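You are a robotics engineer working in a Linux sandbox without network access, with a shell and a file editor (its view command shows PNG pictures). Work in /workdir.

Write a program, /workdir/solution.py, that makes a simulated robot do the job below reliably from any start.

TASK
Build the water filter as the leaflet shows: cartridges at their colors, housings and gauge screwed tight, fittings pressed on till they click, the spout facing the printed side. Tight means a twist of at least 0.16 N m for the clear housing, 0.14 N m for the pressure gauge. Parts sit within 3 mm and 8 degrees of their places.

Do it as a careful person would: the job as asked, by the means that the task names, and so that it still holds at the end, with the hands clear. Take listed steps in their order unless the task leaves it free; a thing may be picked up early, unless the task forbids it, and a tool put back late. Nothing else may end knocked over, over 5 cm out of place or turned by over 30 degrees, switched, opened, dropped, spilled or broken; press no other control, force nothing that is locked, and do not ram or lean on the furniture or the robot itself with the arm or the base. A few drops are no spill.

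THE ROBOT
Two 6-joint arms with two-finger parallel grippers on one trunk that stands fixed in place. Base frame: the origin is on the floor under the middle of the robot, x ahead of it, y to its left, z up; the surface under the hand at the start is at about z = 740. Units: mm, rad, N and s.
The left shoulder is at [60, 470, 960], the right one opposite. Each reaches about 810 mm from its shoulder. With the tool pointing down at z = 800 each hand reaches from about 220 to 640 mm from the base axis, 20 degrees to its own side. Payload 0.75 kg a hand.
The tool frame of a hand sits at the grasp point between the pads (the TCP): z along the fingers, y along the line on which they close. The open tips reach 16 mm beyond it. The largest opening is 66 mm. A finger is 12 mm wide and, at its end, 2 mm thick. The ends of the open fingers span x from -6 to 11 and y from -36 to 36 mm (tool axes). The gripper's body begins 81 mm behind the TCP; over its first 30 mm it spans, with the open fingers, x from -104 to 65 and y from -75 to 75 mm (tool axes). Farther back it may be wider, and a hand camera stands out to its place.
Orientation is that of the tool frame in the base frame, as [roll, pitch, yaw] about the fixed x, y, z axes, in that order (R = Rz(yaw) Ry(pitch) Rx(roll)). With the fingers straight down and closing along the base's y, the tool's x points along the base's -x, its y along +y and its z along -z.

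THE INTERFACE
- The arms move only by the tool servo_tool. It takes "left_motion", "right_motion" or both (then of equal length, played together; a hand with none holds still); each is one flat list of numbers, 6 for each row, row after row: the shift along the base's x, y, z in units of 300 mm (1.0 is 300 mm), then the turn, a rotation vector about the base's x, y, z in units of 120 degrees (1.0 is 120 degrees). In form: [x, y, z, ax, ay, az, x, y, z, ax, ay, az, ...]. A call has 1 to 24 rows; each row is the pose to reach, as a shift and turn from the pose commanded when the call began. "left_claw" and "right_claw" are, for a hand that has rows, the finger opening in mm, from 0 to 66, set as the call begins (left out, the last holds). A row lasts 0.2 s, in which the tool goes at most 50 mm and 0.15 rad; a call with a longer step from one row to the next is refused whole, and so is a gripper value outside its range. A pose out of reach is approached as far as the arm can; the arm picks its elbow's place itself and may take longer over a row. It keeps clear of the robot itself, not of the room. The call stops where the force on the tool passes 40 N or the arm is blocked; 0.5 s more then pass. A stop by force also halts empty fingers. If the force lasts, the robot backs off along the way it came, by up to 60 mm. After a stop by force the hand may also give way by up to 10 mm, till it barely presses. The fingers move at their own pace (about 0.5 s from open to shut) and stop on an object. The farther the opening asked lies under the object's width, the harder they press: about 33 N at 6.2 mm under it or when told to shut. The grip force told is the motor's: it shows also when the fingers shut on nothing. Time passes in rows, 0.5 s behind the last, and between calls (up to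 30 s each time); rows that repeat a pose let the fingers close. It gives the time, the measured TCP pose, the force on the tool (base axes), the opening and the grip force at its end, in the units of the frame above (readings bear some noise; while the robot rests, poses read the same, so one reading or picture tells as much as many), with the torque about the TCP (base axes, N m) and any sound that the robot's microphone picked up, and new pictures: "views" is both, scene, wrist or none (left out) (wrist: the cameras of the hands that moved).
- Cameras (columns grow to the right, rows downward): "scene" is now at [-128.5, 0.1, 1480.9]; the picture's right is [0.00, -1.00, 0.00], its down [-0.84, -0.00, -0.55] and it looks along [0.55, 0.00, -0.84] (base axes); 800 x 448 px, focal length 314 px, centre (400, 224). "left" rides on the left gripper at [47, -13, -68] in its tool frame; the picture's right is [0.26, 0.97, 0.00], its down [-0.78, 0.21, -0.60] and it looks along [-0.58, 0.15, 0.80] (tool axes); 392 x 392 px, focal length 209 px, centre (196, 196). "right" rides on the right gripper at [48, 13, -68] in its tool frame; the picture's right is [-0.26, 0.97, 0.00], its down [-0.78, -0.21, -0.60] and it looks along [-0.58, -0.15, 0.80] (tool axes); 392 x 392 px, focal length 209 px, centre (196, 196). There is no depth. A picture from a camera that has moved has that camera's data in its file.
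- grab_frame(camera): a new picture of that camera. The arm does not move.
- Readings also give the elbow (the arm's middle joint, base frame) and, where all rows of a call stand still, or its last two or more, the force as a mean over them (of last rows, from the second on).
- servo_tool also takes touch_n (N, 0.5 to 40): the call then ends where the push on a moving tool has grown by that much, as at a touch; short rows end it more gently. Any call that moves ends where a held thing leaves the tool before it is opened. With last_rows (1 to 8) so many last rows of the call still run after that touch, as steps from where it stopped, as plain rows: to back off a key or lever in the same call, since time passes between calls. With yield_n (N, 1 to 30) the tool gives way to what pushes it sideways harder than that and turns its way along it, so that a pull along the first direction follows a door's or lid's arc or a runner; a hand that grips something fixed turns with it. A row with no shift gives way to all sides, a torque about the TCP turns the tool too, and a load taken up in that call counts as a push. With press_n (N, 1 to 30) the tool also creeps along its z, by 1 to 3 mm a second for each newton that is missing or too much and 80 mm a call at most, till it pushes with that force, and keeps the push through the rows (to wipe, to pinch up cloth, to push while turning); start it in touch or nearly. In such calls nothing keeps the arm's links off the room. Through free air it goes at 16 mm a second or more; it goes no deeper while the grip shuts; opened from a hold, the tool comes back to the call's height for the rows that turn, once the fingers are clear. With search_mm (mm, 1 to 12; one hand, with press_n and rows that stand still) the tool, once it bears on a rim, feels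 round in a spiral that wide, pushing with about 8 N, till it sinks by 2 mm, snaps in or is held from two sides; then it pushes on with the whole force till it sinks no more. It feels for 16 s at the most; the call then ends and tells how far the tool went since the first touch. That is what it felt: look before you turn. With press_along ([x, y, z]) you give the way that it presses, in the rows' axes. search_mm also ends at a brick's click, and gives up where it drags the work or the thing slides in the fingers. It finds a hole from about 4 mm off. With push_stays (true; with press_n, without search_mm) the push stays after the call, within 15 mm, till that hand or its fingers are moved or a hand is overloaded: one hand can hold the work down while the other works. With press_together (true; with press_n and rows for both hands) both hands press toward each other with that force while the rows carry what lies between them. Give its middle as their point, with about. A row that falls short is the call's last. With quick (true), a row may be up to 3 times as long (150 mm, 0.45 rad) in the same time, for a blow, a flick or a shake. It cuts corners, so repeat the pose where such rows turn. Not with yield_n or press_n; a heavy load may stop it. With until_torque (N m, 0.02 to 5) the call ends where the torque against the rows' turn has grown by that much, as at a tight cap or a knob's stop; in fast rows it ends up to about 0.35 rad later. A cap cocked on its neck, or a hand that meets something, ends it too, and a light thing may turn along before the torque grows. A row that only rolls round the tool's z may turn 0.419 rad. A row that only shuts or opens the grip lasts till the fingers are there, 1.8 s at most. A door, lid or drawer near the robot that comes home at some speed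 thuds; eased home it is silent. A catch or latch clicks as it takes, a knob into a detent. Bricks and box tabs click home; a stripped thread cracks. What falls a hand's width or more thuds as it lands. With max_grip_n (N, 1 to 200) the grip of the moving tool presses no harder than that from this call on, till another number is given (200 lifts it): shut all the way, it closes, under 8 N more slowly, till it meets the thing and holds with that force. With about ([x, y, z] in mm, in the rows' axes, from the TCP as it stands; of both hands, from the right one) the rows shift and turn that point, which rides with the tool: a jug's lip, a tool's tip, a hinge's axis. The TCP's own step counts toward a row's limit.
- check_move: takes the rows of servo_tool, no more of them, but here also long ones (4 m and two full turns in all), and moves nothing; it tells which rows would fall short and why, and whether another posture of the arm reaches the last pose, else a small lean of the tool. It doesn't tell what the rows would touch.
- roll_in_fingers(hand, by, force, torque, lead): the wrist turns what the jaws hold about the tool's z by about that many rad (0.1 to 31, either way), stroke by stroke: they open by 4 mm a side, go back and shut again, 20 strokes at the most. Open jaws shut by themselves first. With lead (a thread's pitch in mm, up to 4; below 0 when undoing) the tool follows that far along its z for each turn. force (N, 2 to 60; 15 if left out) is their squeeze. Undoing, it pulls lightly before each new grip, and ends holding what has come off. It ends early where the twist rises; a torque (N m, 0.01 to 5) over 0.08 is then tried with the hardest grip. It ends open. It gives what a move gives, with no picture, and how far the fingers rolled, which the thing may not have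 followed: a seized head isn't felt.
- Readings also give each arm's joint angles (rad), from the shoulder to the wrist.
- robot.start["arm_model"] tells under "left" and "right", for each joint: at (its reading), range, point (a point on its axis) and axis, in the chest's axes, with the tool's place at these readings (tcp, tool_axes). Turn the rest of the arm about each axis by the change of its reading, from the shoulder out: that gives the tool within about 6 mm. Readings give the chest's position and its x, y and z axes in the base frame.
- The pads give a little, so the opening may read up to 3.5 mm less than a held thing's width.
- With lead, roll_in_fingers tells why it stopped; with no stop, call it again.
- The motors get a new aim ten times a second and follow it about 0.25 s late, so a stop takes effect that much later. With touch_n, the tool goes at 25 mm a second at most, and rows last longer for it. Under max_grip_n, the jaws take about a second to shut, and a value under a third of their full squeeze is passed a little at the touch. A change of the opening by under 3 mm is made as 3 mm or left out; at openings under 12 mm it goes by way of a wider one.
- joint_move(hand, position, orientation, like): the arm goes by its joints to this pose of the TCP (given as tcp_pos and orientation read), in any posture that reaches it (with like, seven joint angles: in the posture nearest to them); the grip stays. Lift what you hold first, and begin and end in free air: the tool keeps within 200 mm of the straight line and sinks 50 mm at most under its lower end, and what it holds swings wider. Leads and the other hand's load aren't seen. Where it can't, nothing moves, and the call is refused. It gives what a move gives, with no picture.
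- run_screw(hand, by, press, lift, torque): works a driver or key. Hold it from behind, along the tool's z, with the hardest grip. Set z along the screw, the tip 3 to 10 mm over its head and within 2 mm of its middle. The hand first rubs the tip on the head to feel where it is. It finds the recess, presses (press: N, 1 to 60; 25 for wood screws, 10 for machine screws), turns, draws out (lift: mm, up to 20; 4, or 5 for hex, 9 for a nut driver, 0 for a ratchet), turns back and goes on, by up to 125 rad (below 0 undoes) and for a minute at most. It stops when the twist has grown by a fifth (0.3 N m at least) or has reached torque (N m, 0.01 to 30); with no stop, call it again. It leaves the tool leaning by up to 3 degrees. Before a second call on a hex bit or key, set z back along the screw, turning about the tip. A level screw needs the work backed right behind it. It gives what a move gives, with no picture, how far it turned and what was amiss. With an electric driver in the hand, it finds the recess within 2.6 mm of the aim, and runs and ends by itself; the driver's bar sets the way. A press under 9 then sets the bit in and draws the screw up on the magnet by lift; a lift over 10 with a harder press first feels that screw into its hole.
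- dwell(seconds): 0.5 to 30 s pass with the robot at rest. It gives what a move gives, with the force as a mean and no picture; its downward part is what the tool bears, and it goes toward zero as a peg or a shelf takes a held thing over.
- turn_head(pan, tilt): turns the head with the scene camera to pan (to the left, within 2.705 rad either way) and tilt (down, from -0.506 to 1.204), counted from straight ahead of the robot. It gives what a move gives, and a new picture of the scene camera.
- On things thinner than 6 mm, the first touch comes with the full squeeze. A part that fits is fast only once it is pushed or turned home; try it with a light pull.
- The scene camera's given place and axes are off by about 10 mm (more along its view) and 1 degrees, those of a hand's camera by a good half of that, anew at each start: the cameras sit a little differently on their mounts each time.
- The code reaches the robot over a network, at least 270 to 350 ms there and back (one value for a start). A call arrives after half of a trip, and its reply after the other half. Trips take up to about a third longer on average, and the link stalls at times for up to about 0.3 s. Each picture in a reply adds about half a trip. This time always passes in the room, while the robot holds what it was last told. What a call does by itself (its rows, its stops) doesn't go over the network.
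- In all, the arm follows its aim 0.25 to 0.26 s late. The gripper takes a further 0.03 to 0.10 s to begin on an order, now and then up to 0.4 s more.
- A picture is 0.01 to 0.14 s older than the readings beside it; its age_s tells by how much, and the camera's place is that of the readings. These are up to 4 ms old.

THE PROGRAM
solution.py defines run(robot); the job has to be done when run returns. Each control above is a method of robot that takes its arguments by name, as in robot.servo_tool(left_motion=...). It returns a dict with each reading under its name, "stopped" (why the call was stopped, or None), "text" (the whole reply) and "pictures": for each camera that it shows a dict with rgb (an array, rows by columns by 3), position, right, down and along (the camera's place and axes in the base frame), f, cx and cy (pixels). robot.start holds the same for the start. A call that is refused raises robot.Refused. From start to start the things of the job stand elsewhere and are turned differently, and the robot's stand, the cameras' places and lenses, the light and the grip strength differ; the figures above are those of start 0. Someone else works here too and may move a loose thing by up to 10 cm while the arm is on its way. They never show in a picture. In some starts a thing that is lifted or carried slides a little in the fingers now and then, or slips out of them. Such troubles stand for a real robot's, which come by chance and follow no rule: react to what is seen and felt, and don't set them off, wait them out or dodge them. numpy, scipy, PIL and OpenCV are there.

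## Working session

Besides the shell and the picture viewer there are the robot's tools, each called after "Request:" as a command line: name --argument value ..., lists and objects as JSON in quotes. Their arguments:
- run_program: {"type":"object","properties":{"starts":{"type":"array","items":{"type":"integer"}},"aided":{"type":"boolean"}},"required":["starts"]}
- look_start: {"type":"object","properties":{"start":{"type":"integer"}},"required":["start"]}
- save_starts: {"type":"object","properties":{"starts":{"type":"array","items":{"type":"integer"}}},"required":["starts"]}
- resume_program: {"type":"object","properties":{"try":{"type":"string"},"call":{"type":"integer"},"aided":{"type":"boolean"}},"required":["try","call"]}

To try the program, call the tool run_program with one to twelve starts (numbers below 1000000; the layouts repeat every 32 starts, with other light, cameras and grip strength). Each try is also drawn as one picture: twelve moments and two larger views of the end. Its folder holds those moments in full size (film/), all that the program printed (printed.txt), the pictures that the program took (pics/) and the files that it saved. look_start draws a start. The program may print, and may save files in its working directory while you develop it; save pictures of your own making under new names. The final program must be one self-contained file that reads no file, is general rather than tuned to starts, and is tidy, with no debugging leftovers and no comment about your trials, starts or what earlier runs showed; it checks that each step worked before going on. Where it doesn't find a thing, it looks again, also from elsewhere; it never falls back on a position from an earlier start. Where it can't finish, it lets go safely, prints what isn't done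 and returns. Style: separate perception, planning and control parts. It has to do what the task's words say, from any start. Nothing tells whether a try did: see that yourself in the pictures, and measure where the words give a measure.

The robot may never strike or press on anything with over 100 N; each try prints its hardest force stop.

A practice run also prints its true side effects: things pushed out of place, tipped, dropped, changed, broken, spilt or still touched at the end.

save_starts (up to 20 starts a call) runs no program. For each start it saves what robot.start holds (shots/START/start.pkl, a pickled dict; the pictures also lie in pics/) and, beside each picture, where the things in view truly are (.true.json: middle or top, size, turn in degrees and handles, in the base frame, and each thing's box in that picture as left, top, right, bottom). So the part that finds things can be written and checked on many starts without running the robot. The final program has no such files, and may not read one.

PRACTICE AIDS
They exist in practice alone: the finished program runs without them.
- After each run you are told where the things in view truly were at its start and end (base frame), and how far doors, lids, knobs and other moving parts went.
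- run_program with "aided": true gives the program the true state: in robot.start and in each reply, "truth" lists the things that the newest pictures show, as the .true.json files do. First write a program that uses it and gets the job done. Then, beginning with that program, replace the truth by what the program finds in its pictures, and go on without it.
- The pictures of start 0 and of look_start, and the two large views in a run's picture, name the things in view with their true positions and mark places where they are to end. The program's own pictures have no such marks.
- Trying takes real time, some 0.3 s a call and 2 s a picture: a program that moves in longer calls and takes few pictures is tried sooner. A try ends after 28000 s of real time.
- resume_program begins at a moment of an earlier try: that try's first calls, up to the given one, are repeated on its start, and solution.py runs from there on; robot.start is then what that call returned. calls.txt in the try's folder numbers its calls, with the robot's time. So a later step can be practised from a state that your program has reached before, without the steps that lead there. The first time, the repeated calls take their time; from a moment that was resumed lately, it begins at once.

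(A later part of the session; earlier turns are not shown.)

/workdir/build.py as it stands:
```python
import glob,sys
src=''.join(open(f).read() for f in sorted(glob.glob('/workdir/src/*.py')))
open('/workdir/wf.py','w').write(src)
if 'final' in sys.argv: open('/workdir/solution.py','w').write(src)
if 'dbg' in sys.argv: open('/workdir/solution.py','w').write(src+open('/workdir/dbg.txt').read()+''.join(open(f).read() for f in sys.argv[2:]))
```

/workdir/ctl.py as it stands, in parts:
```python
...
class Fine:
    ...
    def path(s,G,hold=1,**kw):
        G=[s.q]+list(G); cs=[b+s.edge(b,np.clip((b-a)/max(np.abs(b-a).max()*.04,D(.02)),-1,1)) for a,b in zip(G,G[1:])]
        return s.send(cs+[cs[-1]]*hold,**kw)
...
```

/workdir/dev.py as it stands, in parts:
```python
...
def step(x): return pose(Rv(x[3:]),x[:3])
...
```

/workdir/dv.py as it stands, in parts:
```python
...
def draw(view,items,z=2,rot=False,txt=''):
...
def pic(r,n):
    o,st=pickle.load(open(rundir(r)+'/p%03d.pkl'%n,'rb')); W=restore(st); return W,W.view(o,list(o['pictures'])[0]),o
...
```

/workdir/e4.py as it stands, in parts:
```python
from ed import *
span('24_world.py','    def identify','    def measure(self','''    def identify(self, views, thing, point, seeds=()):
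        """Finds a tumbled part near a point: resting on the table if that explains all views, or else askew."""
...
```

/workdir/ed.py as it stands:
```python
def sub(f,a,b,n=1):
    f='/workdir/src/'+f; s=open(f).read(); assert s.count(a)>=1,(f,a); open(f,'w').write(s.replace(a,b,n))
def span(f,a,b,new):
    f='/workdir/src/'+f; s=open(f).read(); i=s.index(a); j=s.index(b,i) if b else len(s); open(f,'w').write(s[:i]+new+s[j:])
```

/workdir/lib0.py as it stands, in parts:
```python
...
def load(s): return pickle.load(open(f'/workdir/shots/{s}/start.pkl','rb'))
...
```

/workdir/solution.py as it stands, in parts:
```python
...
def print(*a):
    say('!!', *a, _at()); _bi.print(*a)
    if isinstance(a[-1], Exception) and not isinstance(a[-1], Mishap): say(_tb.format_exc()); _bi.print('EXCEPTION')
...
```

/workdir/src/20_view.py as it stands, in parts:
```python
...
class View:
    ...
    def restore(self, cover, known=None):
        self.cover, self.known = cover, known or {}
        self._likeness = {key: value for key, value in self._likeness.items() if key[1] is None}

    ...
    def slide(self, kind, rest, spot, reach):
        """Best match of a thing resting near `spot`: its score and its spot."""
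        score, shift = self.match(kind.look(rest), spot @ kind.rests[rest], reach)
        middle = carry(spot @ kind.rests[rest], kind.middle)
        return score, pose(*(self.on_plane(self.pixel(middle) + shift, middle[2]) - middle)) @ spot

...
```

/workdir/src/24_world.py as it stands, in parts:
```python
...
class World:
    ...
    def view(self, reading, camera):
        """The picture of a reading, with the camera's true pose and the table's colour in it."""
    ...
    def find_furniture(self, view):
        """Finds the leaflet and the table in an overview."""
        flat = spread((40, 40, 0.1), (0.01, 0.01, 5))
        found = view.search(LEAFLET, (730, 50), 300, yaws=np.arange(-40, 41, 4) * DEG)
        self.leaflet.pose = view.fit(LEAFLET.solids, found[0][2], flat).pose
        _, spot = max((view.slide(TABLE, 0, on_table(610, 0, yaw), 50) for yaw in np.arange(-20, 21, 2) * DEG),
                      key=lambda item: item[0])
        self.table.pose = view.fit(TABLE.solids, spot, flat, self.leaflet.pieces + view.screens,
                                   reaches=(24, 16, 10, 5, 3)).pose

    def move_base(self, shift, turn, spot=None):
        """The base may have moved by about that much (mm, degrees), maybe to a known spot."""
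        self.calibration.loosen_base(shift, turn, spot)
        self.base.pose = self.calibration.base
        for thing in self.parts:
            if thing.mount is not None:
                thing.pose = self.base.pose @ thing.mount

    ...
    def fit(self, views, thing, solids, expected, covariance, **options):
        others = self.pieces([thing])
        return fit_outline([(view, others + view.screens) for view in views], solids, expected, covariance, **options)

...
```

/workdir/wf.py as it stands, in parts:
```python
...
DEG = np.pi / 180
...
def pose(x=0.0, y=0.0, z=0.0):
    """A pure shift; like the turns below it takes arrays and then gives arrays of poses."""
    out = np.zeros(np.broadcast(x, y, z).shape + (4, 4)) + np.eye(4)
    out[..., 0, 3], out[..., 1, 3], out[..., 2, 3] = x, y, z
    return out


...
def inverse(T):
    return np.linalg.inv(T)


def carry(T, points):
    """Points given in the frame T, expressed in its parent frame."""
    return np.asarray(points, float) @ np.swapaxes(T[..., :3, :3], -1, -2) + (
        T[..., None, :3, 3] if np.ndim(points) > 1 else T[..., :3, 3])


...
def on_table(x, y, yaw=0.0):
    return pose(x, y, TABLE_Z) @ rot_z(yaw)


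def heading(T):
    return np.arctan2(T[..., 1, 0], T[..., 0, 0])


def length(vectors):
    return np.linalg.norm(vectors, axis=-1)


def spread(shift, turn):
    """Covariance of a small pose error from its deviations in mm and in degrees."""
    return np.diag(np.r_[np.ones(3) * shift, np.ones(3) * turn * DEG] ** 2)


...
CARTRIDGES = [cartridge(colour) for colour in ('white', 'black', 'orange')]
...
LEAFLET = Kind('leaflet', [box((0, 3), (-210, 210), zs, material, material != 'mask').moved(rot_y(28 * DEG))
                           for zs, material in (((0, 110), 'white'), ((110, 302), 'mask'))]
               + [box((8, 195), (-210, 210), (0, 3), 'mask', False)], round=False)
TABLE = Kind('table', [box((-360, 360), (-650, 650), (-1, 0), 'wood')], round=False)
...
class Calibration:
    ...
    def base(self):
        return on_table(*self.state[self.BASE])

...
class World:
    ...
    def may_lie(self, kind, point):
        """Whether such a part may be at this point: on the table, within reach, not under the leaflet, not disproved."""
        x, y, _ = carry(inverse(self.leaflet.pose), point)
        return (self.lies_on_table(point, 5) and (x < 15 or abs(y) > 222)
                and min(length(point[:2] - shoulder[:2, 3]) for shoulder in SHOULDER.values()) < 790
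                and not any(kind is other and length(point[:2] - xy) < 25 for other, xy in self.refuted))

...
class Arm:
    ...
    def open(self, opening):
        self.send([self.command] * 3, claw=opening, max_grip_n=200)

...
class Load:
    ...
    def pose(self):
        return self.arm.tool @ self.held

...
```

View /workdir/runs/045_start81/film.png

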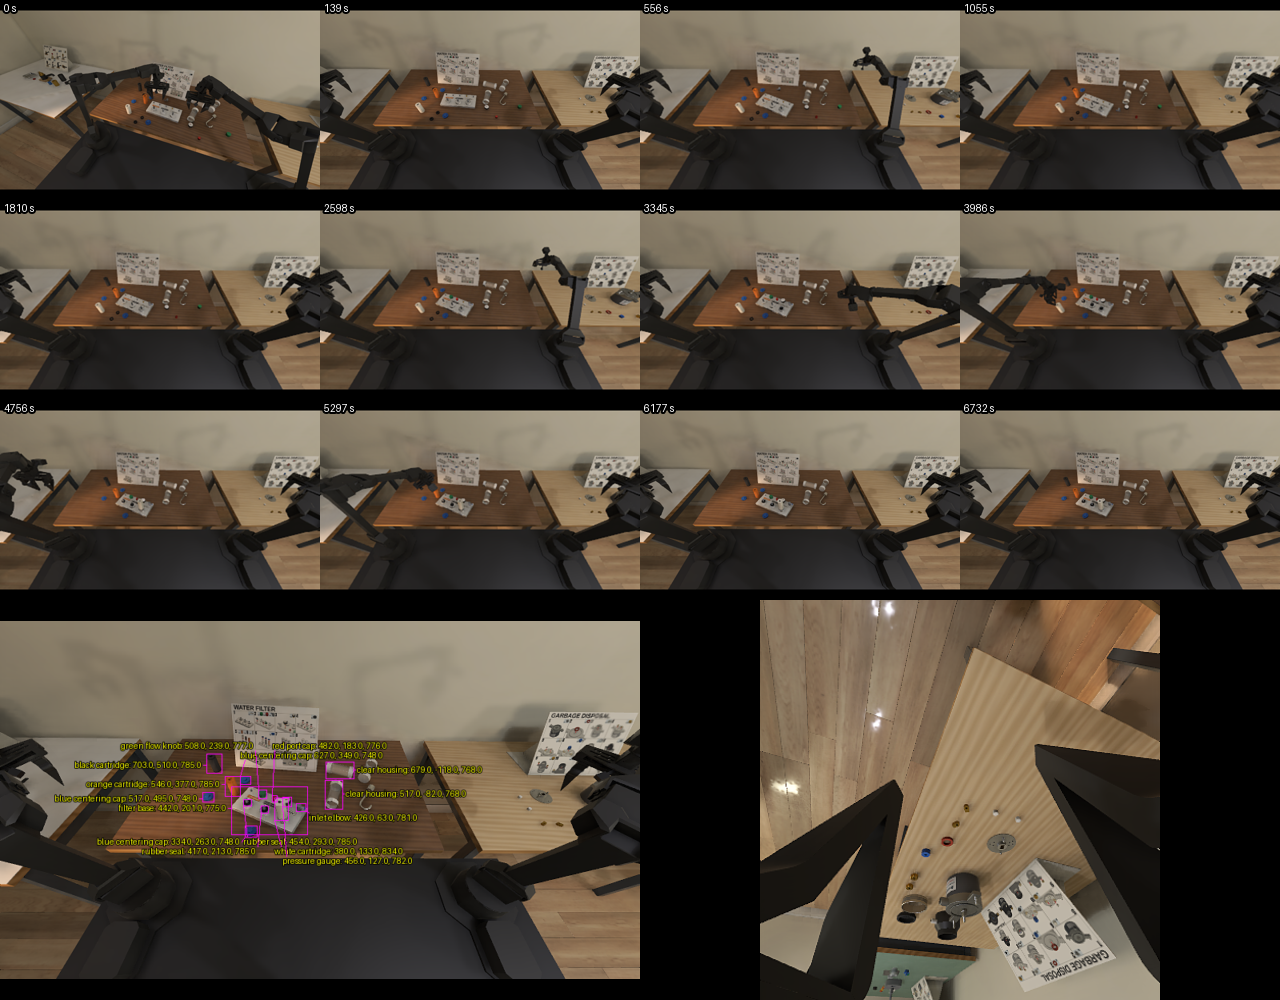

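```bash
cd /workdir; head -18 runs/045_start81/t.txt | cut -c1-200; cat > t88.py <<'E'
from dv import *
W,v,o=pic('045_start81',14)
print(list(o['pictures']))
for n in (1,14,15,43):
    W,v,o=pic('045_start81',n)
    if 'scene' in o['pictures'] and W.table.pose is not None:
        print(n,W.table.pose[:2,3],heading(W.table.pose)/DEG,W.leaflet.pose[:2,3],heading(W.leaflet.pose)/DEG)
        for p in ((703,510,785),(627,349,748)): print(carry(inverse(W.leaflet.pose),np.array(p,float)),W.may_lie(CARTRIDGES[1],np.array(p,float)))
        im=draw(v,[(TABLE.solids,W.table.pose,[]),(LEAFLET.solids,W.leaflet.pose,[])],2)
cv2.imwrite('v/a.png',im)
E
python3 t88.py; cat src/20_view.py
```

```text
    base p1 share 0.98 n158 moved [-4.3  4.  -0.1] est-true [ 6.8 14.4] -0.0
    discover p1 []
  calibrated {'left': 5, 'right': 6} [35 p13 181s]
    discover p13 ['blue cap']
    refine p13 inlet elbow r25 ok share 1.00 n38 [645.3 179.7] rest 2 est-true [ 0.2 -9.   1.6] tilt 91/90 Tyaw -171
    refine p13 pressure gauge r25 ok share 0.92 n35 [413.5 -75.9] rest 0 est-true [-0.8  1.4  0.2] tilt 0/0
    refine p13 orange cartridge r25 ok share 1.00 n74 [554.7 373.5] rest 0 est-true [ 0.5 -0.2  0. ] tilt 0/0
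    refine p13 blue cap r25 ok share 1.00 n39 [635.  345.7] rest 0 est-true [-0.2 -0.   0.5] tilt 0/0
    refine p13 blue cap r25 ok share 1.00 n36 [342.5 261.1] rest 0 est-true [0.3 1.4 0.5] tilt 0/0
    base p14 share 0.99 n160 moved [ 0.3  0.2 -0. ] est-true [ 8. -3.] -0.2
    discover p14 [('blue cap', None)]
    refine p15 white cartridge r25 ok share 1.00 n59 [390.7 463. ] rest 0 est-true [0.4 1.3 0. ] tilt 0/0
    refine p15 rubber seal r25 ok share 0.73 n22 [312.8 363.4] rest 0 est-true [1.6 1.7 0.5] tilt 0/0
    refine p15 rubber seal r25 ok share 0.75 n30 [372.  329.2] rest 0 est-true [0.7 0.5 0.5] tilt 0/0
    refine p16 clear housing r25 ok share 0.96 n89 [ 681.4 -263.2] rest 1 est-true [-2.8 -0.9  0.8] tilt 90/90
    refine p17 clear housing r25 ok share 0.70 n72 [ 686.3 -120.7] rest 1 est-true [-1.   0.6  0.8] tilt 90/90
    refine p18 clear housing r25 ok share 0.91 n96 [522.8 -85. ] rest 1 est-true [-2.4  0.2  0.8] tilt 90/90
    refine p18 spout r25 ok share 0.88 n104 [ 528.9 -233.6] rest 1 notruth
['scene']
14 [ 610.47 -199.13] -0.18840112396367037 [719.87 206.19] -5.358699408414456
[-45.17 300.91  45.  ] False
[-105.81  133.51    8.  ] True
43 [ 610.47 -199.13] -0.18840112396367037 [719.87 206.19] -5.358699408414456
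[-45.17 300.91  45.  ] False
[-105.81  133.51    8.  ] True


# ====================================================================================== perception

# Each material's colour next to that of the table: mean and deviation of (log brightness, red - blue, green excess).
MATERIALS = {
    'wood': ((-0.05, 0.0, 0.0), (0.25, 0.07, 0.025)),
    'white': ((0.70, -0.44, 0.01), (0.22, 0.08, 0.03)),
    'grey': ((0.20, -0.52, 0.0), (0.28, 0.08, 0.03)),
    'black': ((-0.72, -0.34, 0.0), (0.30, 0.12, 0.04)),
    'blue': ((-0.05, -1.35, -0.04), (0.25, 0.25, 0.06)),
    'red': ((-0.35, 0.55, -0.40), (0.35, 0.18, 0.09)),
    'green': ((-0.25, -0.73, 0.48), (0.33, 0.17, 0.11)),
    'orange': ((0.10, 0.78, 0.06), (0.35, 0.16, 0.06)),
    'brass': ((-0.15, 0.50, 0.22), (0.40, 0.25, 0.08)),
    'gleam': ((0.30, -0.32, 0.02), (0.35, 0.12, 0.03)),
    'mirror': ((0.25, -0.30, 0.02), (0.40, 0.13, 0.03)),
    'clear': ((0.20, -0.36, 0.01), (0.20, 0.09, 0.03)),
}
GLARING = ('white', 'gleam', 'mirror')
COLOUR_AXES = np.array([[1 / 3, 1, -0.5], [1 / 3, 0, 1], [1 / 3, -1, -0.5]], np.float32)
EDGE_WEIGHTS = np.array([0.7, 0.8, 0.9], np.float32)
NEAR_PLANE = 10.0


def colour_of(rgb):
    return np.log(np.asarray(rgb, np.float32) + 12) @ COLOUR_AXES


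@dataclass
class Fit:
    """A pose found from an outline, its covariance (own axes), and how much of the outline was really there."""
    pose: np.ndarray
    covariance: np.ndarray
    share: float
    points: int


class View:
    """One picture. `locate` gives its camera's pose; `screens` are (solid, pose) pairs of the robot that may show."""

    def __init__(self, picture, locate, screens):
        self.image = cv2.GaussianBlur(np.asarray(picture['rgb'], np.float32), (0, 0), 0.6)
        self.size = np.array(self.image.shape[1::-1])
        self.focal, self.centre = picture['f'], np.array([picture['cx'], picture['cy']]) - 0.5
        self.locate, self.camera = locate, locate()
        self._screens = [(solid, self.local(T)) for solid, T in screens]
        self.wood = None
        self.cover, self.known = np.ones(self.image.shape[:2], np.float32), {}
        self._likeness = {}

    @property
    def screens(self):
        return [(solid, self.camera @ T) for solid, T in self._screens]

    def local(self, T):
        return inverse(self.camera) @ T

    def project(self, local_points):
        return local_points[..., :2] / np.maximum(local_points[..., 2:], 1e-6) * self.focal + self.centre

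    def pixel(self, points):
        return self.project(carry(inverse(self.camera), points))

    def rays(self, pixels):
        return np.concatenate([(pixels - self.centre) / self.focal, np.ones(pixels.shape[:-1] + (1,))], -1)

    def on_plane(self, pixels, z):
        rays = self.rays(np.asarray(pixels, float)) @ self.camera[:3, :3].T
        return self.camera[:3, 3] + rays * ((z - self.camera[2, 3]) / np.minimum(rays[..., 2:], -1e-3))

    def contains(self, pixels, border=0):
        return ((pixels >= border) & (pixels <= self.size - 1 - border)).all(-1)

    def contour(self, solid, local_pose):
        """The corners of a solid's silhouette in order: in the camera's frame and in pixels."""
        points = carry(local_pose, solid.vertices)
        front = points[:, 2] >= NEAR_PLANE
        if not front.any():
            return None
        if not front.all():
            a, b = points[front][:, None], points[~front][None]
            cuts = a + (b - a) * (a[..., 2:] - NEAR_PLANE) / (a[..., 2:] - b[..., 2:])
            points = np.vstack([points[front], cuts.reshape(-1, 3)])
        pixels = self.project(points)
        order = cv2.convexHull(pixels.astype(np.float32), returnPoints=False)[:, 0]
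        return points[order], pixels[order]

    # ---- regions: which pixels look like a material, and where a shape matches them

    def paint(self, canvas, solid, local_pose, value, shrink=1, corner=(0, 0)):
        contour = self.contour(solid, local_pose)
        if contour is not None:
            pixels = (contour[1] + 0.5) / shrink - 0.5 - corner
            cv2.fillConvexPoly(canvas, (pixels.clip(-3e4, 3e4) * 16).round().astype(np.int32), value, shift=4)

    def mask(self, pieces, margin=0):
        canvas = np.zeros(self.cover.shape, np.uint8)
        for solid, T in pieces:
            self.paint(canvas, solid, self.local(T), 1)
        return cv2.dilate(canvas, np.ones((2 * margin + 1,) * 2, np.uint8)) > 0

    def ignore(self, mask):
        self.restore(self.cover * ~mask, self.known)

    def discount(self, pieces):
        """Where these pieces show, their own materials are no news."""
        self.restore(self.cover, {material: self.mask([piece for piece in pieces if piece[0].material == material], 2)
                                  for material in MATERIALS})

    def restore(self, cover, known=None):
        self.cover, self.known = cover, known or {}
        self._likeness = {key: value for key, value in self._likeness.items() if key[1] is None}

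    @cached_property
    def colours(self):
        return colour_of(self.image)

    def density(self, material):
        mean, deviation = np.array(MATERIALS[material], np.float32)
        off = (self.colours - self.wood - mean) / deviation
        if material in GLARING:
            off[..., 0] = np.minimum(off[..., 0], 0.5)
        return (1 + (off ** 2).sum(-1) / 12) ** -7.5

    def likeness(self, material, shrink=None):
        """How surely each pixel shows the material; when shrunk, ignored pixels count as nothing."""
        key = material, shrink
        if key not in self._likeness:
            if key == ('any', None):
                self._likeness[key] = np.ones_like(self.cover)
            elif shrink is None:
                own = self.density(material)
                self._likeness[key] = own / (own + (material != 'wood') * self.density('wood') + 0.02)
            else:
                news = np.where(self.known.get(material, False), 0, self.likeness(material) * self.cover)
                self._likeness[key] = cv2.resize(news, None, fx=1 / shrink, fy=1 / shrink, interpolation=cv2.INTER_AREA)
        return self._likeness[key]

    def match(self, solids, T, reach):
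        """Slides the shape by up to `reach` pixels; gives the best score (1 is perfect) and the pixel shift."""
        local = self.local(T)
        corners = carry(local, np.vstack([solid.vertices for solid in solids]))
        pixels = self.project(corners).clip(-60, self.size + 60)
        extent = np.ptp(pixels, axis=0)
        if corners[:, 2].min() < NEAR_PLANE or extent.min() < 1:
            return -1.0, np.zeros(2)
        shrink = 2 ** int(np.clip(np.log2(np.sqrt(extent.prod()) / 28), 0, 3))
        corner = np.floor(pixels.min(0) / shrink).astype(int) - 4
        width, height = (extent / shrink).astype(int) + 10
        materials = sorted({solid.material for solid in solids})
        labels = np.zeros((2 * height, 2 * width), np.uint8)
        centres = carry(T, np.array([solid.vertices.mean(0) for solid in solids]))
        for k in np.lexsort((-length(centres - self.camera[:3, 3]), np.round(centres[:, 2] / 3))):
            self.paint(labels, solids[k], local, materials.index(solids[k].material) + 1, shrink / 2, 2 * corner)
        steps = int(reach / shrink) + 1
        window = (int(width + 2 * steps), int(height + 2 * steps))
        shift = np.array([[1, 0, steps - corner[0]], [0, 1, steps - corner[1]]], float)

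        def correlate(image, template):
            small = cv2.resize(4 * template.astype(np.float32), (width, height), interpolation=cv2.INTER_AREA)
            return cv2.matchTemplate(cv2.warpAffine(image, shift, window, flags=cv2.INTER_NEAREST), small, cv2.TM_CCORR)

        scores, whole = 0.0, np.zeros(labels.shape)
        for k, material in enumerate(materials, 1):
            inside = (labels == k).astype(np.uint8)
            if material != 'mask' and inside.any():
                around = cv2.dilate(inside, np.ones((11, 11), np.uint8)) * (labels == 0)
                weight = np.sqrt(inside.sum())
                scores += correlate(self.likeness(material, shrink),
                                    inside / weight - around * weight / max(around.sum(), 5 * weight))
                whole += inside / weight
        if not whole.any():
            return -1.0, np.zeros(2)
        scores /= 0.2 * whole.sum() + 0.8 * np.maximum(correlate(self.likeness('any', shrink), whole), 0.4 * whole.sum())
        _, best, _, place = cv2.minMaxLoc(scores)
        return best, (np.array(place) - steps) * shrink

    def slide(self, kind, rest, spot, reach):
        """Best match of a thing resting near `spot`: its score and its spot."""
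        score, shift = self.match(kind.look(rest), spot @ kind.rests[rest], reach)
        middle = carry(spot @ kind.rests[rest], kind.middle)
        return score, pose(*(self.on_plane(self.pixel(middle) + shift, middle[2]) - middle)) @ spot

    def search(self, kind, centre, radius, yaws=None, tumbled=False, allowed=lambda point: True):
        """The best places for a thing on the table within `radius` of `centre`: (score, rest, spot)."""
        gap = 0.17 * length(self.camera[:3, 3] - (*centre, TABLE_Z))
        steps = np.arange(-round(radius / gap), round(radius / gap) + 1) * gap
        points = np.array([(centre[0] + dx, centre[1] + dy, TABLE_Z) for dx, dy in product(steps, steps)
                           if np.hypot(dx, dy) <= radius + gap / 2])
        evidence = cv2.dilate(sum(cv2.blur(self.likeness(material, 1), (3, 3)) for material in
                                  {solid.material for solid in kind.solids} - {'mask'}), np.ones((65, 65), np.uint8))
        found = []
        for point, pixel in zip(points, self.pixel(points)):
            if self.contains(pixel, -25) and evidence[tuple(pixel.clip(0, self.size - 1).astype(int)[::-1])] > 0.4:
                reach = self.focal * min(radius, 0.6 * gap) / length(self.camera[:3, 3] - point)
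                for rest in range(len(kind.rests) if tumbled else kind.usual):
                    for yaw in kind.yaws(kind.rests[rest]) if yaws is None else yaws:
                        found.append((*self.slide(kind, rest, on_table(*point[:2], yaw), reach), rest))
        found.sort(key=lambda item: -item[0])
        best = []
        for _, spot, rest in found:
            crowd = sum(length(spot[:2, 3] - other[:2, 3]) < 20 for _, _, other in best)
            if crowd < 4 and len(best) < 24 and length(spot[:2, 3] - centre) < radius + 15 and allowed(spot[:3, 3]):
                score, spot = self.slide(kind, rest, spot, 3)
                best.append((score, rest, spot))
        return sorted(best, key=lambda item: -item[0])

    # ---- edges: the exact pose of a shape from its outline

    def first_hits(self, pieces, pixels):
        """For each pixel the index of the nearest of the pieces (solid, local pose), or -1."""
        rays = self.rays(pixels)
        depth, index = np.full(len(rays), np.inf), np.full(len(rays), -1)
        for k, (solid, T) in enumerate(pieces):
            points = carry(T, solid.vertices)
            flat = points[:, :2] / np.maximum(points[:, 2:], 1e-3)
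            near = np.flatnonzero(((rays[:, :2] >= flat.min(0)) & (rays[:, :2] <= flat.max(0))).all(1))
            if len(near):
                normals = solid.planes[:, :3] @ T[:3, :3].T
                slope = rays[near] @ normals.T + 1e-12
                crossing = (normals @ T[:3, 3] - solid.planes[:, 3]) / slope
                entry = np.where(slope < 0, crossing, 0).max(1)
                hit = (entry < np.where(slope > 0, crossing, np.inf).min(1)) & (entry < depth[near])
                depth[near[hit]], index[near[hit]] = entry[hit], k
        return index

    @staticmethod
    def is_opaque(solid, local_pose):
        """A clear tube mirrors when it is seen at a grazing angle."""
        if solid.material != 'clear':
            return True
        sight, axis = carry(local_pose, solid.vertices.mean(0)), local_pose[:3, :3] @ solid.axis
        return abs(sight @ axis) > 0.8 * length(sight)

    def outline(self, solids, T, others):
        """Visible outline points: in the thing's frame, in pixels, their normals and the colour step across them.

        At the edge of a mirror the step is not known beforehand (NaN).
        """
        local = self.local(T)
        pieces = [(solid, local) for solid in solids if self.is_opaque(solid, local)]
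        samples = [(np.zeros(0, int), np.zeros((0, 3)), np.zeros((0, 2)), np.zeros((0, 2)))]
        for k, (solid, _) in enumerate(pieces):
            contour = self.contour(solid, local) if solid.sharp else None
            if contour is None:
                continue
            corners, pixels = contour
            sides = np.roll(pixels, -1, 0) - pixels
            lengths = length(sides) + 1e-9
            ends = np.cumsum(lengths)
            along = np.arange(1.2, ends[-1], 2.5)
            i = np.searchsorted(ends, along)
            share = (1 - (ends[i] - along) / lengths[i])[:, None]
            a, b = corners[i], np.roll(corners, -1, 0)[i]
            points = ((1 - share) * a / a[:, 2:] + share * b / b[:, 2:]) / ((1 - share) / a[:, 2:] + share / b[:, 2:])
            sample = (np.full(len(i), k), points, pixels[i] + share * sides[i], sides[i, ::-1] * (1, -1) / lengths[i, None])
            samples.append([column[self.contains(sample[2], 4)] for column in sample])
        owner, points, pixels, normals = map(np.concatenate, zip(*samples))
        pieces += [(solid, self.local(place)) for solid, place in others if self.is_opaque(solid, self.local(place))]
        hits = self.first_hits(pieces, np.vstack([pixels + normals * step for step in (-2, -0.7, 0.7, 3)])).reshape(4, -1)
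        names = np.array([solid.material for solid, _ in pieces] + ['white' if solids[0].material == 'wood' else 'wood'])
        names = np.where(names == 'clear', 'mirror', names)
        colours = np.array([MATERIALS.get(name, MATERIALS['wood'])[0] for name in names]) * EDGE_WEIGHTS
        step = colours[hits[2]] - colours[hits[1]]
        mirror = (names[hits[1]] == 'mirror') & (names[hits[2]] != 'mirror')
        good = ((hits[1] == owner) & ((length(step) > 0.15) | mirror) & (names[hits[::2]] == names[hits[1::2]]).all(0)
                & ((names[hits] != 'mask').all(0) | mirror))
        step[mirror] = np.nan
        return carry(inverse(local), points[good]), pixels[good], normals[good], step[good]

    def edge_offsets(self, pixels, normals, steps, reach):
        """How far along each normal the expected colour step really lies, and how clear it is."""
        offsets = np.arange(-reach - 2, reach + 2.01, 0.5)
        grid = pixels[:, None] + normals[:, None] * offsets[:, None]
        grids = [(grid + side * (normals[:, ::-1] * (-1, 1))[:, None]).astype(np.float32) for side in (-1, 0, 1)]
        rgb = sum(cv2.remap(self.image, g[..., 0], g[..., 1], cv2.INTER_LINEAR, borderMode=cv2.BORDER_REPLICATE)
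                  for g in grids) / 3
        colours = colour_of(rgb) * EDGE_WEIGHTS
        change, offsets = colours[:, 4:] - colours[:, :-4], offsets[2:-2]
        size = np.nan_to_num(length(steps), nan=0.45)[:, None]
        wanted = np.where(np.isnan(steps[:, :1]), length(change), np.einsum('nsc,nc->ns', change, steps / size))
        clarity = (wanted - 0.5 * np.sqrt(np.maximum((change ** 2).sum(2) - wanted ** 2, 0))) / size
        peak = (wanted[:, 1:-1] >= wanted[:, 2:]) & (wanted[:, 1:-1] > wanted[:, :-2])
        merit = peak * clarity[:, 1:-1].clip(0, 0.5) * np.exp(-0.8 * (offsets[1:-1] / reach) ** 2)
        rows, best = np.arange(len(pixels)), merit.argmax(1) + 1
        around = rgb[rows[:, None], best[:, None] + np.arange(-1, 6)]
        rise = np.diff(np.einsum('nsc,nc->ns', around, around[:, -1] - around[:, 0])).clip(0) ** 2 + 1e-6
        return (offsets[best] + rise @ np.arange(-1.25, 1.3, 0.5) / rise.sum(1),
                ((clarity[rows, best] * (merit[rows, best - 1] > 0) - 0.06) / 0.2).clip(0, 1))

    def evidence(self, solids, T, others, reach):
        """For each outline point: how it shifts across the outline with the pose, where the edge is, and how clear."""
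        points, pixels, normals, steps = self.outline(solids, T, others)
        if len(points) < 6:
            return np.zeros((0, 6)), np.zeros(0), np.zeros(0)
        local = self.local(T)
        seen = carry(local, points)
        pull = (self.focal / seen[:, 2:] * np.c_[normals, -(normals * seen[:, :2]).sum(1) / seen[:, 2]]) @ local[:3, :3]
        return np.c_[pull, np.cross(points, pull)], *self.edge_offsets(pixels, normals, steps, reach)

    def fit(self, solids, expected, covariance, others=(), **options):
        return fit_outline([(self, others)], solids, expected, covariance, **options)


def fit_outline(sights, solids, expected, covariance, start=None, reaches=(8, 5, 3, 2.5), tries=1, enough=0.88):
    """Fits the outline of solids, given their expected pose and its covariance in their own axes.

    `sights` are views, each with the other pieces that may show in it. While too little of the outline is met, the fit
    starts anew from a jittered pose.
    """
    best, dice = None, np.random.default_rng(0)
    start = expected if start is None else start
    jitter = np.linalg.inv(np.linalg.inv(covariance) + np.linalg.inv(spread(6, 4)))
    for attempt in range(tries):
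        offset = dice.multivariate_normal(np.zeros(6), jitter) * (attempt > 0)
        fit = converge(sights, solids, expected, covariance, start @ twist(offset), reaches)
        if best is None or fit.share > best.share:
            best = fit
        if best.share >= enough:
            break
    return best


def converge(sights, solids, expected, covariance, T, reaches):
    prior = np.linalg.inv(covariance)
    for reach in reaches:
        J, offsets, clarity = map(np.concatenate, zip(*(view.evidence(solids, T, others, reach) for view, others in sights)))
        if not len(J):
            return Fit(expected, covariance, 0.0, 0)
        error, move = between(expected, T), np.zeros(6)
        for scale in np.geomspace(reach, max(reach / 5, 0.6), 6):
            weights = clarity / (1 + ((offsets - J @ move) / scale) ** 2) ** 2 / max(scale, 1) ** 2
            information = J.T @ (J * weights[:, None]) + prior
            move = np.linalg.solve(information, J.T @ (weights * offsets) - prior @ error)
        T = T @ twist(move)
    good = (np.abs(offsets - J @ move) < 1) & (clarity > 0.2)
    return Fit(T, np.linalg.inv(information), good.mean(), int(good.sum()))


def match_in_space(views, solids, T, middle, reach):
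    """Slides a shape by up to `reach` mm in each view; gives its score and its pose where the lines of sight meet."""
    centre, across, scores = carry(T, middle), [], []
    origins = np.array([view.camera[:3, 3] for view in views])
    for view, origin in zip(views, origins):
        score, shift = view.match(solids, T, view.focal * reach / length(centre - origin))
        ray = view.camera[:3, :3] @ view.rays(view.pixel(centre) + shift)
        across.append(np.eye(3) - np.outer(ray, ray) / (ray @ ray))
        scores.append(score)
    across = np.array(across)
    step = np.linalg.solve(across.sum(0) + 0.002 * np.eye(3), np.einsum('vij,vj->i', across, origins - centre))
    miss = length(np.einsum('vij,vj->vi', across, origins - centre - step)).mean()
    return np.mean(scores) - miss / 40, pose(*step) @ T
```

View /workdir/v/a.png

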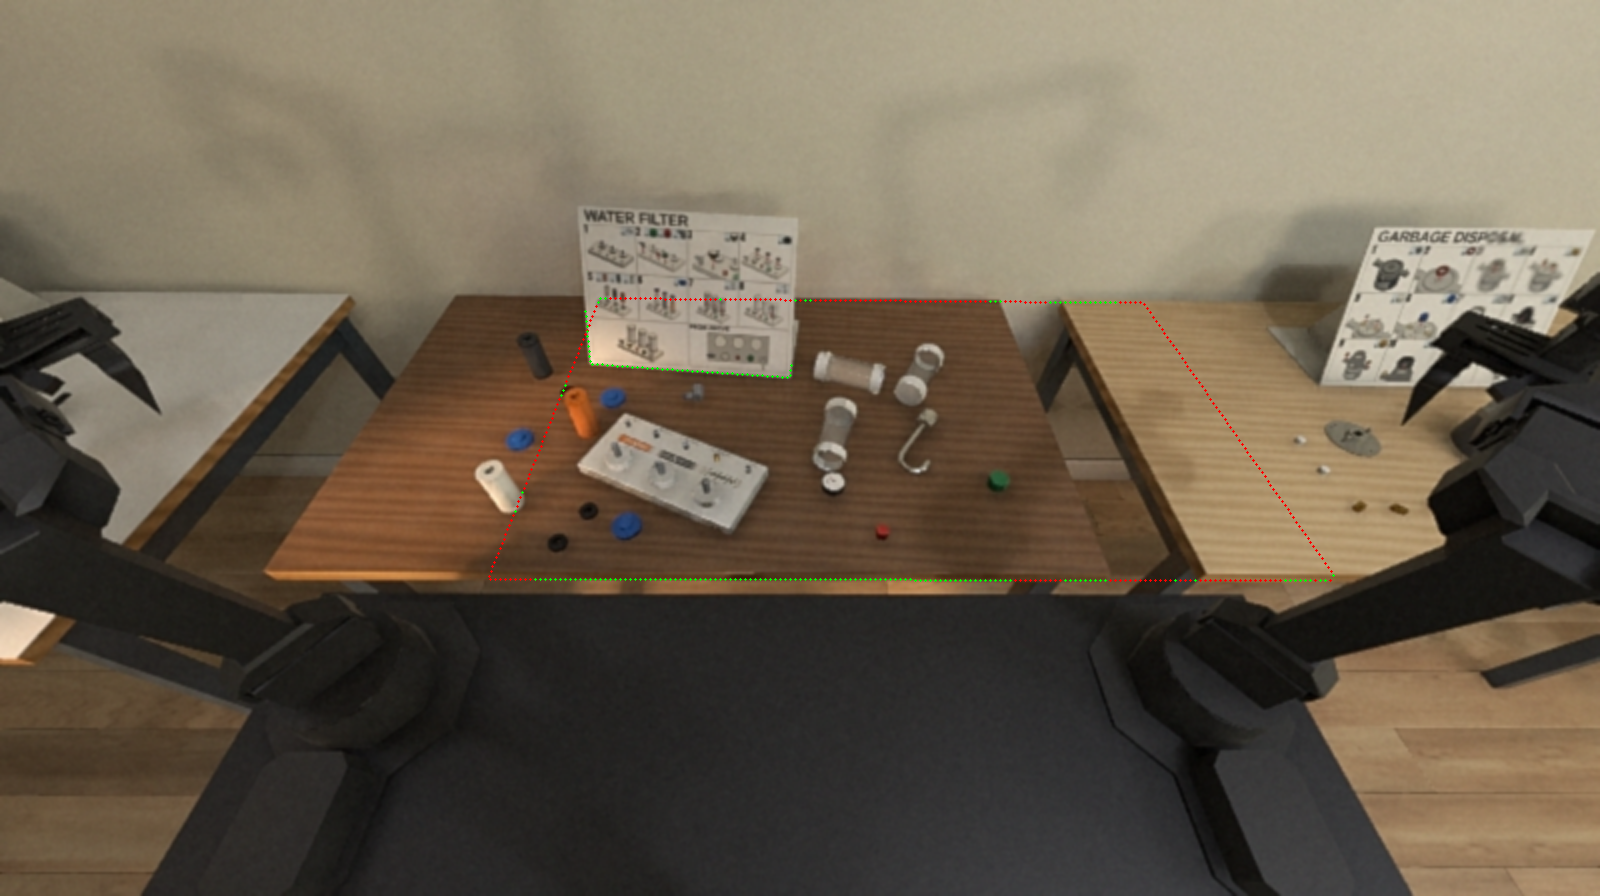

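```bash
cd /workdir; grep -n "TABLE\b\|LEAFLET" src/1*.py | head; cat > t89.py <<'E'
from dv import *
import re
D={}
for d in sorted(glob.glob('runs/0[34]*_start*')):
    s=int(d.split('start')[1])
    if not os.path.exists(d+'/p014.pkl'): continue
    o,st=pickle.load(open(d+'/p001.pkl','rb')); o2,st2=pickle.load(open(d+'/p014.pkl','rb'))
    if 'scene' in o['pictures'] and st2['table'] is not None and st['table'] is None: D[s]=(o,st,st2)
pickle.dump(D,open('overviews.pkl','wb'))
for s in sorted(D,key=lambda s:(s%32,s)):
    st=D[s][2]; T,L=st['table'],st['leaflet']; R=inverse(T)@L
    print(s%32,s,T[:2,3].round(),round(heading(T)/DEG,1),'leaflet',R[:2,3].round(),round(heading(R)/DEG), 'base',(inverse(T)@st['base'])[:2,3].round())
E
python3 t89.py; ls shots | wc -l
```

```text
src/12_parts.py:119:LEAFLET = Kind('leaflet', [box((0, 3), (-210, 210), zs, material, material != 'mask').moved(rot_y(28 * DEG))
src/12_parts.py:122:TABLE = Kind('table', [box((-360, 360), (-650, 650), (-1, 0), 'wood')], round=False)
0 0 [574. 103.] -0.2 leaflet [111.  13.] 3 base [-135.  -46.]
0 32 [576. 101.] -0.2 leaflet [111.  13.] 3 base [-135.  -46.]
1 1 [638.  52.] -0.6 leaflet [90. 92.] 4 base [-162.  -72.]
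1 33 [636.  55.] -0.5 leaflet [93. 84.] 3 base [-162.  -80.]
2 2 [607. 144.] -0.2 leaflet [107.  -4.] 3 base [-122. -117.]
2 34 [602. 143.] -0.5 leaflet [109.  -0.] 3 base [-119. -117.]
3 3 [564.   3.] -0.4 leaflet [99. 65.] 8 base [-137.  -44.]
3 35 [563.  -4.] 0.4 leaflet [101.  70.] 8 base [-133.  -36.]
4 4 [609. 107.] -0.4 leaflet [105.  84.] -10 base [-88.  17.]
4 68 [606. 101.] 0.1 leaflet [107.  86.] -10 base [-82.  23.]
5 5 [608. 150.] -0.8 leaflet [104. -60.] 1 base [-113.    4.]
5 37 [605. 146.] -0.3 leaflet [110. -57.] 0 base [-106.   10.]
6 6 [560.   4.] 0.1 leaflet [  99. -111.] 6 base [-190.  -20.]
6 38 [556.   0.] 0.5 leaflet [ 101. -106.] 6 base [-187.  -14.]
7 7 [525.  -3.] -0.2 leaflet [80. 24.] -4 base [-117.    0.]
7 71 [517.   1.] -0.4 leaflet [87. 22.] -3 base [-108.   -4.]
8 8 [559.  92.] -1.0 leaflet [78. 40.] -1 base [-70. -45.]
8 40 [558.  95.] -0.7 leaflet [77. 41.] -2 base [-71. -44.]
9 9 [642.   5.] -0.6 leaflet [119.  15.] -8 base [-143.  -15.]
9 73 [653.   4.] -1.0 leaflet [108.  18.] -8 base [-152.  -14.]
10 10 [604.   8.] 0.7 leaflet [  85. -125.] 3 base [-161.   -5.]
10 74 [605.   1.] 0.4 leaflet [  82. -118.] 4 base [-162.    1.]
11 11 [566.  -5.] -0.4 leaflet [107.  50.] -5 base [-125.   -0.]
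11 43 [570.   1.] -0.4 leaflet [104.  47.] -5 base [-130.   -4.]
12 12 [570.  56.] 0.2 leaflet [99.  5.] -1 base [-110.   -2.]
12 44 [559.  50.] 0.1 leaflet [102.  10.] -1 base [-103.    2.]
13 45 [603.   3.] 0.1 leaflet [112.  56.] 7 base [-98.  -3.]
14 14 [564.   3.] 0.2 leaflet [ 52. -39.] 10 base [-247.  -28.]
14 78 [553.  -0.] 0.2 leaflet [ 58. -33.] 10 base [-236.  -23.]
15 15 [521.   1.] -0.1 leaflet [ 96. 101.] -6 base [-127.   22.]
15 47 [516.  -7.] 0.2 leaflet [100. 109.] -6 base [-121.   33.]
16 16 [563. 102.] 0.3 leaflet [96. 62.] 0 base [-102.  -11.]
16 48 [559. 101.] 0.3 leaflet [99. 64.] 0 base [-98. -10.]
17 17 [617. 144.] -1.2 leaflet [104.  62.] -5 base [-123.   16.]
17 81 [ 610. -199.] -0.2 leaflet [108. 406.] -5 base [-117.  364.]
18 18 [519.  -3.] -0.5 leaflet [ 84. -88.] 4 base [-112.    2.]
18 50 [517.  -2.] -0.6 leaflet [ 86. -88.] 4 base [-110.    2.]
18 82 [519.  -1.] -0.2 leaflet [ 85. -87.] 4 base [-111.    3.]
19 19 [561. 107.] 0.5 leaflet [92.  5.] 3 base [-114.   16.]
19 51 [559. 103.] 0.1 leaflet [94.  5.] 3 base [-112.   16.]
19 83 [562. 108.] 0.7 leaflet [92.  3.] 3 base [-115.   15.]
20 20 [569.  49.] 0.1 leaflet [ 60. -35.] -2 base [-110.    2.]
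20 52 [569.  51.] -0.2 leaflet [ 61. -37.] -2 base [-110.   -2.]
20 84 [568.  53.] -0.1 leaflet [ 60. -39.] -2 base [-111.   -4.]
21 21 [605. 154.] -0.0 leaflet [116.  77.] -10 base [-91. -17.]
21 85 [607. 149.] -0.4 leaflet [109.  78.] -9 base [-97. -15.]
22 22 [567.  -6.] -1.2 leaflet [ 74. 124.] -5 base [-102.   -1.]
22 54 [572.  -3.] -0.6 leaflet [ 71. 125.] -5 base [-106.   -0.]
23 23 [657. -51.] 0.3 leaflet [119. -23.] 11 base [-57. -21.]
23 87 [658. -49.] 0.5 leaflet [118. -24.] 10 base [-58. -21.]
24 24 [567.  -9.] 0.1 leaflet [ 90. -20.] -3 base [-186.    7.]
24 56 [569.   3.] 0.1 leaflet [ 92. -23.] -3 base [-186.    1.]
25 25 [567.  49.] 0.0 leaflet [105.  86.] -9 base [-184.   41.]
25 57 [566.  53.] 0.0 leaflet [105.  84.] -9 base [-185.   37.]
26 26 [610. -51.] -1.0 leaflet [ 97. 116.] -1 base [-69.   6.]
26 58 [606. -57.] -0.2 leaflet [102. 121.] -1 base [-64.  14.]
27 27 [657.  51.] -0.5 leaflet [111.  13.] -9 base [-73.  -3.]
27 91 [649.  49.] 0.2 leaflet [117.  13.] -10 base [-67.  -1.]
28 28 [608.  10.] -0.6 leaflet [81. 11.] 2 base [-156.  -46.]
28 92 [598.  11.] -0.1 leaflet [89. 12.] 2 base [-149.  -44.]
29 29 [570.   2.] 0.0 leaflet [ 92. -53.] -5 base [-69.  24.]
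29 61 [567.   2.] -0.0 leaflet [ 92. -54.] -5 base [-68.  23.]
30 30 [607. -52.] 0.1 leaflet [ 52. -45.] 4 base [-62.   7.]
30 62 [604. -53.] -0.1 leaflet [ 53. -45.] 4 base [-60.   6.]
31 31 [569. 145.] 0.1 leaflet [65.  3.] 0 base [-94.  32.]
31 63 [566. 150.] 0.4 leaflet [66.  1.] 0 base [-92.  30.]
32
```

```bash
cd /workdir; python3 - <<'E'
from ed import *
sub('20_view.py','''        At the edge of a mirror the step is not known beforehand (NaN).''','''        At the edge of a mirror, and at that of the table, the step is not known beforehand (NaN).''')
sub('20_view.py','''['white' if solids[0].material == 'wood' else 'wood'])''','''['mirror' if solids[0].material == 'wood' else 'wood'])''')
sub('20_view.py','''        step[mirror] = np.nan''','''        step[mirror | (solids[0].material == 'wood')] = np.nan''')
span('24_world.py','''        _, spot = max((view.slide(TABLE''','''    def move_base''','''        fits = [view.fit(TABLE.solids, on_table(x, y), flat, self.leaflet.pieces + view.screens, reaches=(20, 14, 9, 5, 3))
                for x, y in product(range(480, 721, 60), range(-300, 301, 50))]
        self.table.pose = max(fits, key=lambda fit: fit.points).pose

''')
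E
cat > t90.py <<'E'
from dv import *
D=pickle.load(open('overviews.pkl','rb'))
for s in sorted(D,key=lambda s:(s%32,s)):
    o,st,st2=D[s]; W=restore(st2); W.table.pose=None; W.leaflet.pose=None; W.base.pose=None; W.wood={}
    for t in W.parts: t.pose=None
    out=[]
    for k in range(2):
        v=W.view(o,'scene'); t0=time.time(); W.find_furniture(v); T=W.table.pose
        out.append((T[:2,3]-st2['table'][:2,3]).round())
    flat=spread((40, 40, 0.1), (0.01, 0.01, 5))
    fits = [v.fit(TABLE.solids, on_table(x, y), flat, W.leaflet.pieces + v.screens, reaches=(20, 14, 9, 5, 3)) for x, y in product(range(480, 721, 60), range(-300, 301, 50))]
    b=max(f.points for f in fits); other=max([f for f in fits if length(f.pose[:2,3]-T[:2,3])>25],key=lambda f:f.points)
    print(s%32,s,*out,T[:2,3].round(),round(heading(T)/DEG,1),b,'n',sum(length(f.pose[:2,3]-T[:2,3])<15 for f in fits),'other',other.points,(other.pose[:2,3]-T[:2,3]).round(),'%.1fs'%(time.time()-t0),flush=True)
E
timeout 560 python3 t90.py
```

```text
0 0 [-0. -1.] [-0. -1.] [574. 102.] -0.1 227 n 8 other 222 [161.  -1.] 2.6s
0 32 [162.  -2.] [162.  -2.] [737. 100.] -0.3 227 n 3 other 226 [-162.    0.] 2.6s
1 1 [22.  0.] [22.  0.] [660.  52.] 0.1 363 n 10 other 277 [   0. -150.] 2.7s
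1 33 [ 9. -2.] [ 9. -2.] [645.  53.] -0.2 308 n 6 other 235 [  9. -95.] 2.7s
2 2 [ 9. -1.] [ 9. -1.] [616. 143.] -0.5 370 n 9 other 357 [  -1. -151.] 3.0s
2 34 [12. -3.] [12. -3.] [614. 140.] -0.5 316 n 9 other 303 [  -1. -152.] 2.7s
3 3 [-0. -1.] [-0. -1.] [564.   2.] -0.3 256 n 6 other 248 [90.  0.] 2.9s
3 35 [93.  4.] [93.  4.] [656.  -0.] 0.2 189 n 3 other 168 [47. -0.] 2.5s
4 4 [ 4. -2.] [ 4. -2.] [614. 105.] 0.1 439 n 9 other 346 [ -0. 163.] 3.0s
4 68 [-0.  4.] [-0.  4.] [605. 105.] 0.1 330 n 11 other 280 [   0. -145.] 2.5s
5 5 [-7. -0.] [-7. -0.] [601. 150.] -0.3 355 n 9 other 276 [  -1. -147.] 3.1s
5 37 [12.  0.] [12.  0.] [617. 147.] -0.3 381 n 11 other 296 [  1. 154.] 2.9s
6 6 [102.   0.] [102.   0.] [662.   4.] 0.4 245 n 3 other 228 [-102.   -1.] 2.7s
6 38 [0. 2.] [0. 2.] [556.   3.] 0.5 242 n 6 other 227 [106.   1.] 2.8s
7 7 [191.  -3.] [191.  -3.] [715.  -7.] -0.6 213 n 3 other 202 [-51.   4.] 2.5s
7 71 [200.  -2.] [200.  -2.] [717.  -1.] -0.5 210 n 3 other 196 [-57.   2.] 2.3s
8 8 [102.  -2.] [102.  -2.] [661.  90.] -0.7 264 n 3 other 248 [-102.    1.] 2.8s
8 40 [101.  -1.] [101.  -1.] [658.  94.] -0.6 261 n 3 other 248 [-101.    1.] 2.9s
9 9 [21. -0.] [21. -0.] [663.   4.] -0.3 352 n 4 other 265 [  -1. -149.] 2.7s
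9 73 [ 11. 240.] [ 11. 240.] [665. 244.] 0.2 255 n 6 other 251 [  -0. -384.] 2.6s
10 10 [10. -0.] [10. -0.] [614.   8.] 0.5 327 n 8 other 264 [ -2. 182.] 2.4s
10 74 [-1.  4.] [-1.  4.] [604.   5.] 0.5 348 n 8 other 310 [   1. -148.] 2.7s
11 11 [111.  -0.] [111.  -0.] [677.  -5.] -0.5 204 n 3 other 201 [-111.    1.] 2.5s
11 43 [106.  -0.] [106.  -0.] [676.   0.] -0.0 231 n 3 other 214 [-106.   -0.] 2.6s
12 12 [171.   1.] [171.   1.] [740.  56.] 0.4 253 n 3 other 250 [-171.   -1.] 2.7s
12 44 [104. 249.] [104. 249.] [664. 299.] 0.3 184 n 1 other 175 [  12. -240.] 2.5s
13 45 [12. -0.] [12. -0.] [615.   2.] 0.1 486 n 6 other 385 [   0. -149.] 3.0s
14 14 [100.   0.] [100.   0.] [664.   3.] 0.1 240 n 3 other 239 [-100.   -0.] 2.6s
14 78 [115.   1.] [115.   1.] [668.   1.] -0.7 169 n 2 other 148 [   6. -138.] 2.3s
15 15 [130.  -0.] [130.  -0.] [651.   1.] -0.1 250 n 2 other 249 [-130.    0.] 2.9s
15 47 [0. 4.] [0. 4.] [516.  -3.] 0.2 170 n 9 other 169 [185.  -0.] 2.4s
16 16 [-0. -0.] [-0. -0.] [563. 102.] 0.3 222 n 8 other 221 [110.   1.] 2.7s
16 48 [-0.  2.] [-0.  2.] [559. 103.] 0.4 213 n 9 other 204 [109.  -0.] 2.5s
17 17 [ 6. -2.] [ 6. -2.] [623. 143.] -0.5 379 n 9 other 301 [  -1. -150.] 2.7s
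17 81 [  1. 344.] [  1. 344.] [611. 145.] -0.2 285 n 9 other 268 [ 12. 156.] 2.5s
18 18 [-0. -0.] [-0. -0.] [519.  -3.] -0.5 229 n 9 other 205 [141.  -1.] 2.7s
18 50 [ 0. -1.] [ 0. -1.] [517.  -3.] -0.6 194 n 9 other 189 [149.  -0.] 2.4s
18 82 [0. 0.] [0. 0.] [519.  -1.] -0.2 239 n 7 other 221 [151.  -0.] 2.8s
19 19 [0. 3.] [0. 3.] [561. 110.] 0.5 235 n 6 other 216 [93.  1.] 2.9s
19 51 [0. 3.] [0. 3.] [559. 106.] 0.0 201 n 7 other 187 [106. 167.] 2.8s
19 83 [92.  2.] [92.  2.] [654. 110.] 0.8 203 n 2 other 190 [-92.  -1.] 2.5s
20 20 [-0.  1.] [-0.  1.] [569.  50.] -0.0 250 n 8 other 235 [104.  -0.] 2.8s
20 52 [-0. -0.] [-0. -0.] [569.  51.] -0.2 253 n 8 other 229 [104.   1.] 2.7s
20 84 [-0. -1.] [-0. -1.] [568.  52.] 0.0 249 n 6 other 249 [101.   1.] 2.7s
21 21 [12. -0.] [12. -0.] [617. 154.] -0.1 475 n 9 other 364 [  -0. -148.] 2.9s
21 85 [-5.  0.] [-5.  0.] [602. 149.] -0.3 370 n 9 other 367 [  10. -149.] 3.0s
22 22 [111.  -2.] [111.  -2.] [677.  -8.] -0.8 251 n 3 other 228 [-111.    2.] 2.7s
22 54 [168.  -1.] [168.  -1.] [740.  -4.] -0.5 231 n 3 other 223 [-168.    1.] 2.6s
23 23 [-1.  1.] [-1.  1.] [656. -50.] 0.1 350 n 9 other 280 [   0. -149.] 2.8s
23 87 [10.  1.] [10.  1.] [668. -48.] 0.1 375 n 11 other 296 [  0. -86.] 2.7s
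24 24 [-0.  2.] [-0.  2.] [567.  -7.] -0.1 191 n 9 other 182 [105.  -1.] 2.3s
24 56 [-0. -1.] [-0. -1.] [569.   2.] 0.2 246 n 6 other 233 [103.   1.] 2.5s
25 25 [0. 1.] [0. 1.] [567.  49.] 0.0 218 n 7 other 202 [100.  -1.] 2.6s
25 57 [-0. -1.] [-0. -1.] [566.  52.] 0.1 217 n 6 other 212 [103.   0.] 2.5s
26 26 [ 6. -3.] [ 6. -3.] [615. -54.] -0.4 341 n 11 other 263 [  1. 182.] 2.6s
26 58 [11.  1.] [11.  1.] [617. -56.] -0.5 416 n 9 other 321 [  -1. -150.] 2.8s
27 27 [ 5. -0.] [ 5. -0.] [662.  51.] 0.1 413 n 10 other 306 [ -0. 249.] 2.7s
27 91 [-2.  1.] [-2.  1.] [646.  50.] -0.1 287 n 9 other 236 [56. -0.] 2.7s
28 28 [ 5. -3.] [ 5. -3.] [612.   7.] -0.1 365 n 6 other 310 [  1. 254.] 2.7s
28 92 [ 13. 257.] [ 13. 257.] [610. 268.] -0.2 341 n 3 other 336 [ -0. -31.] 3.0s
29 29 [97.  0.] [97.  0.] [667.   2.] 0.1 258 n 3 other 245 [-97.  -0.] 2.7s
29 61 [ 0. -1.] [ 0. -1.] [567.   1.] 0.0 231 n 8 other 230 [97.  0.] 2.1s
30 30 [10.  1.] [10.  1.] [617. -51.] -0.1 405 n 8 other 315 [  -0. -151.] 2.2s
30 62 [13.  0.] [13.  0.] [618. -53.] -0.1 393 n 8 other 316 [  0. 247.] 2.5s
31 31 [170.   1.] [170.   1.] [739. 145.] 0.2 227 n 3 other 212 [-170.   -0.] 2.7s
31 63 [-0.  0.] [-0.  0.] [566. 150.] 0.3 236 n 9 other 223 [107.   1.] 2.5s
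```

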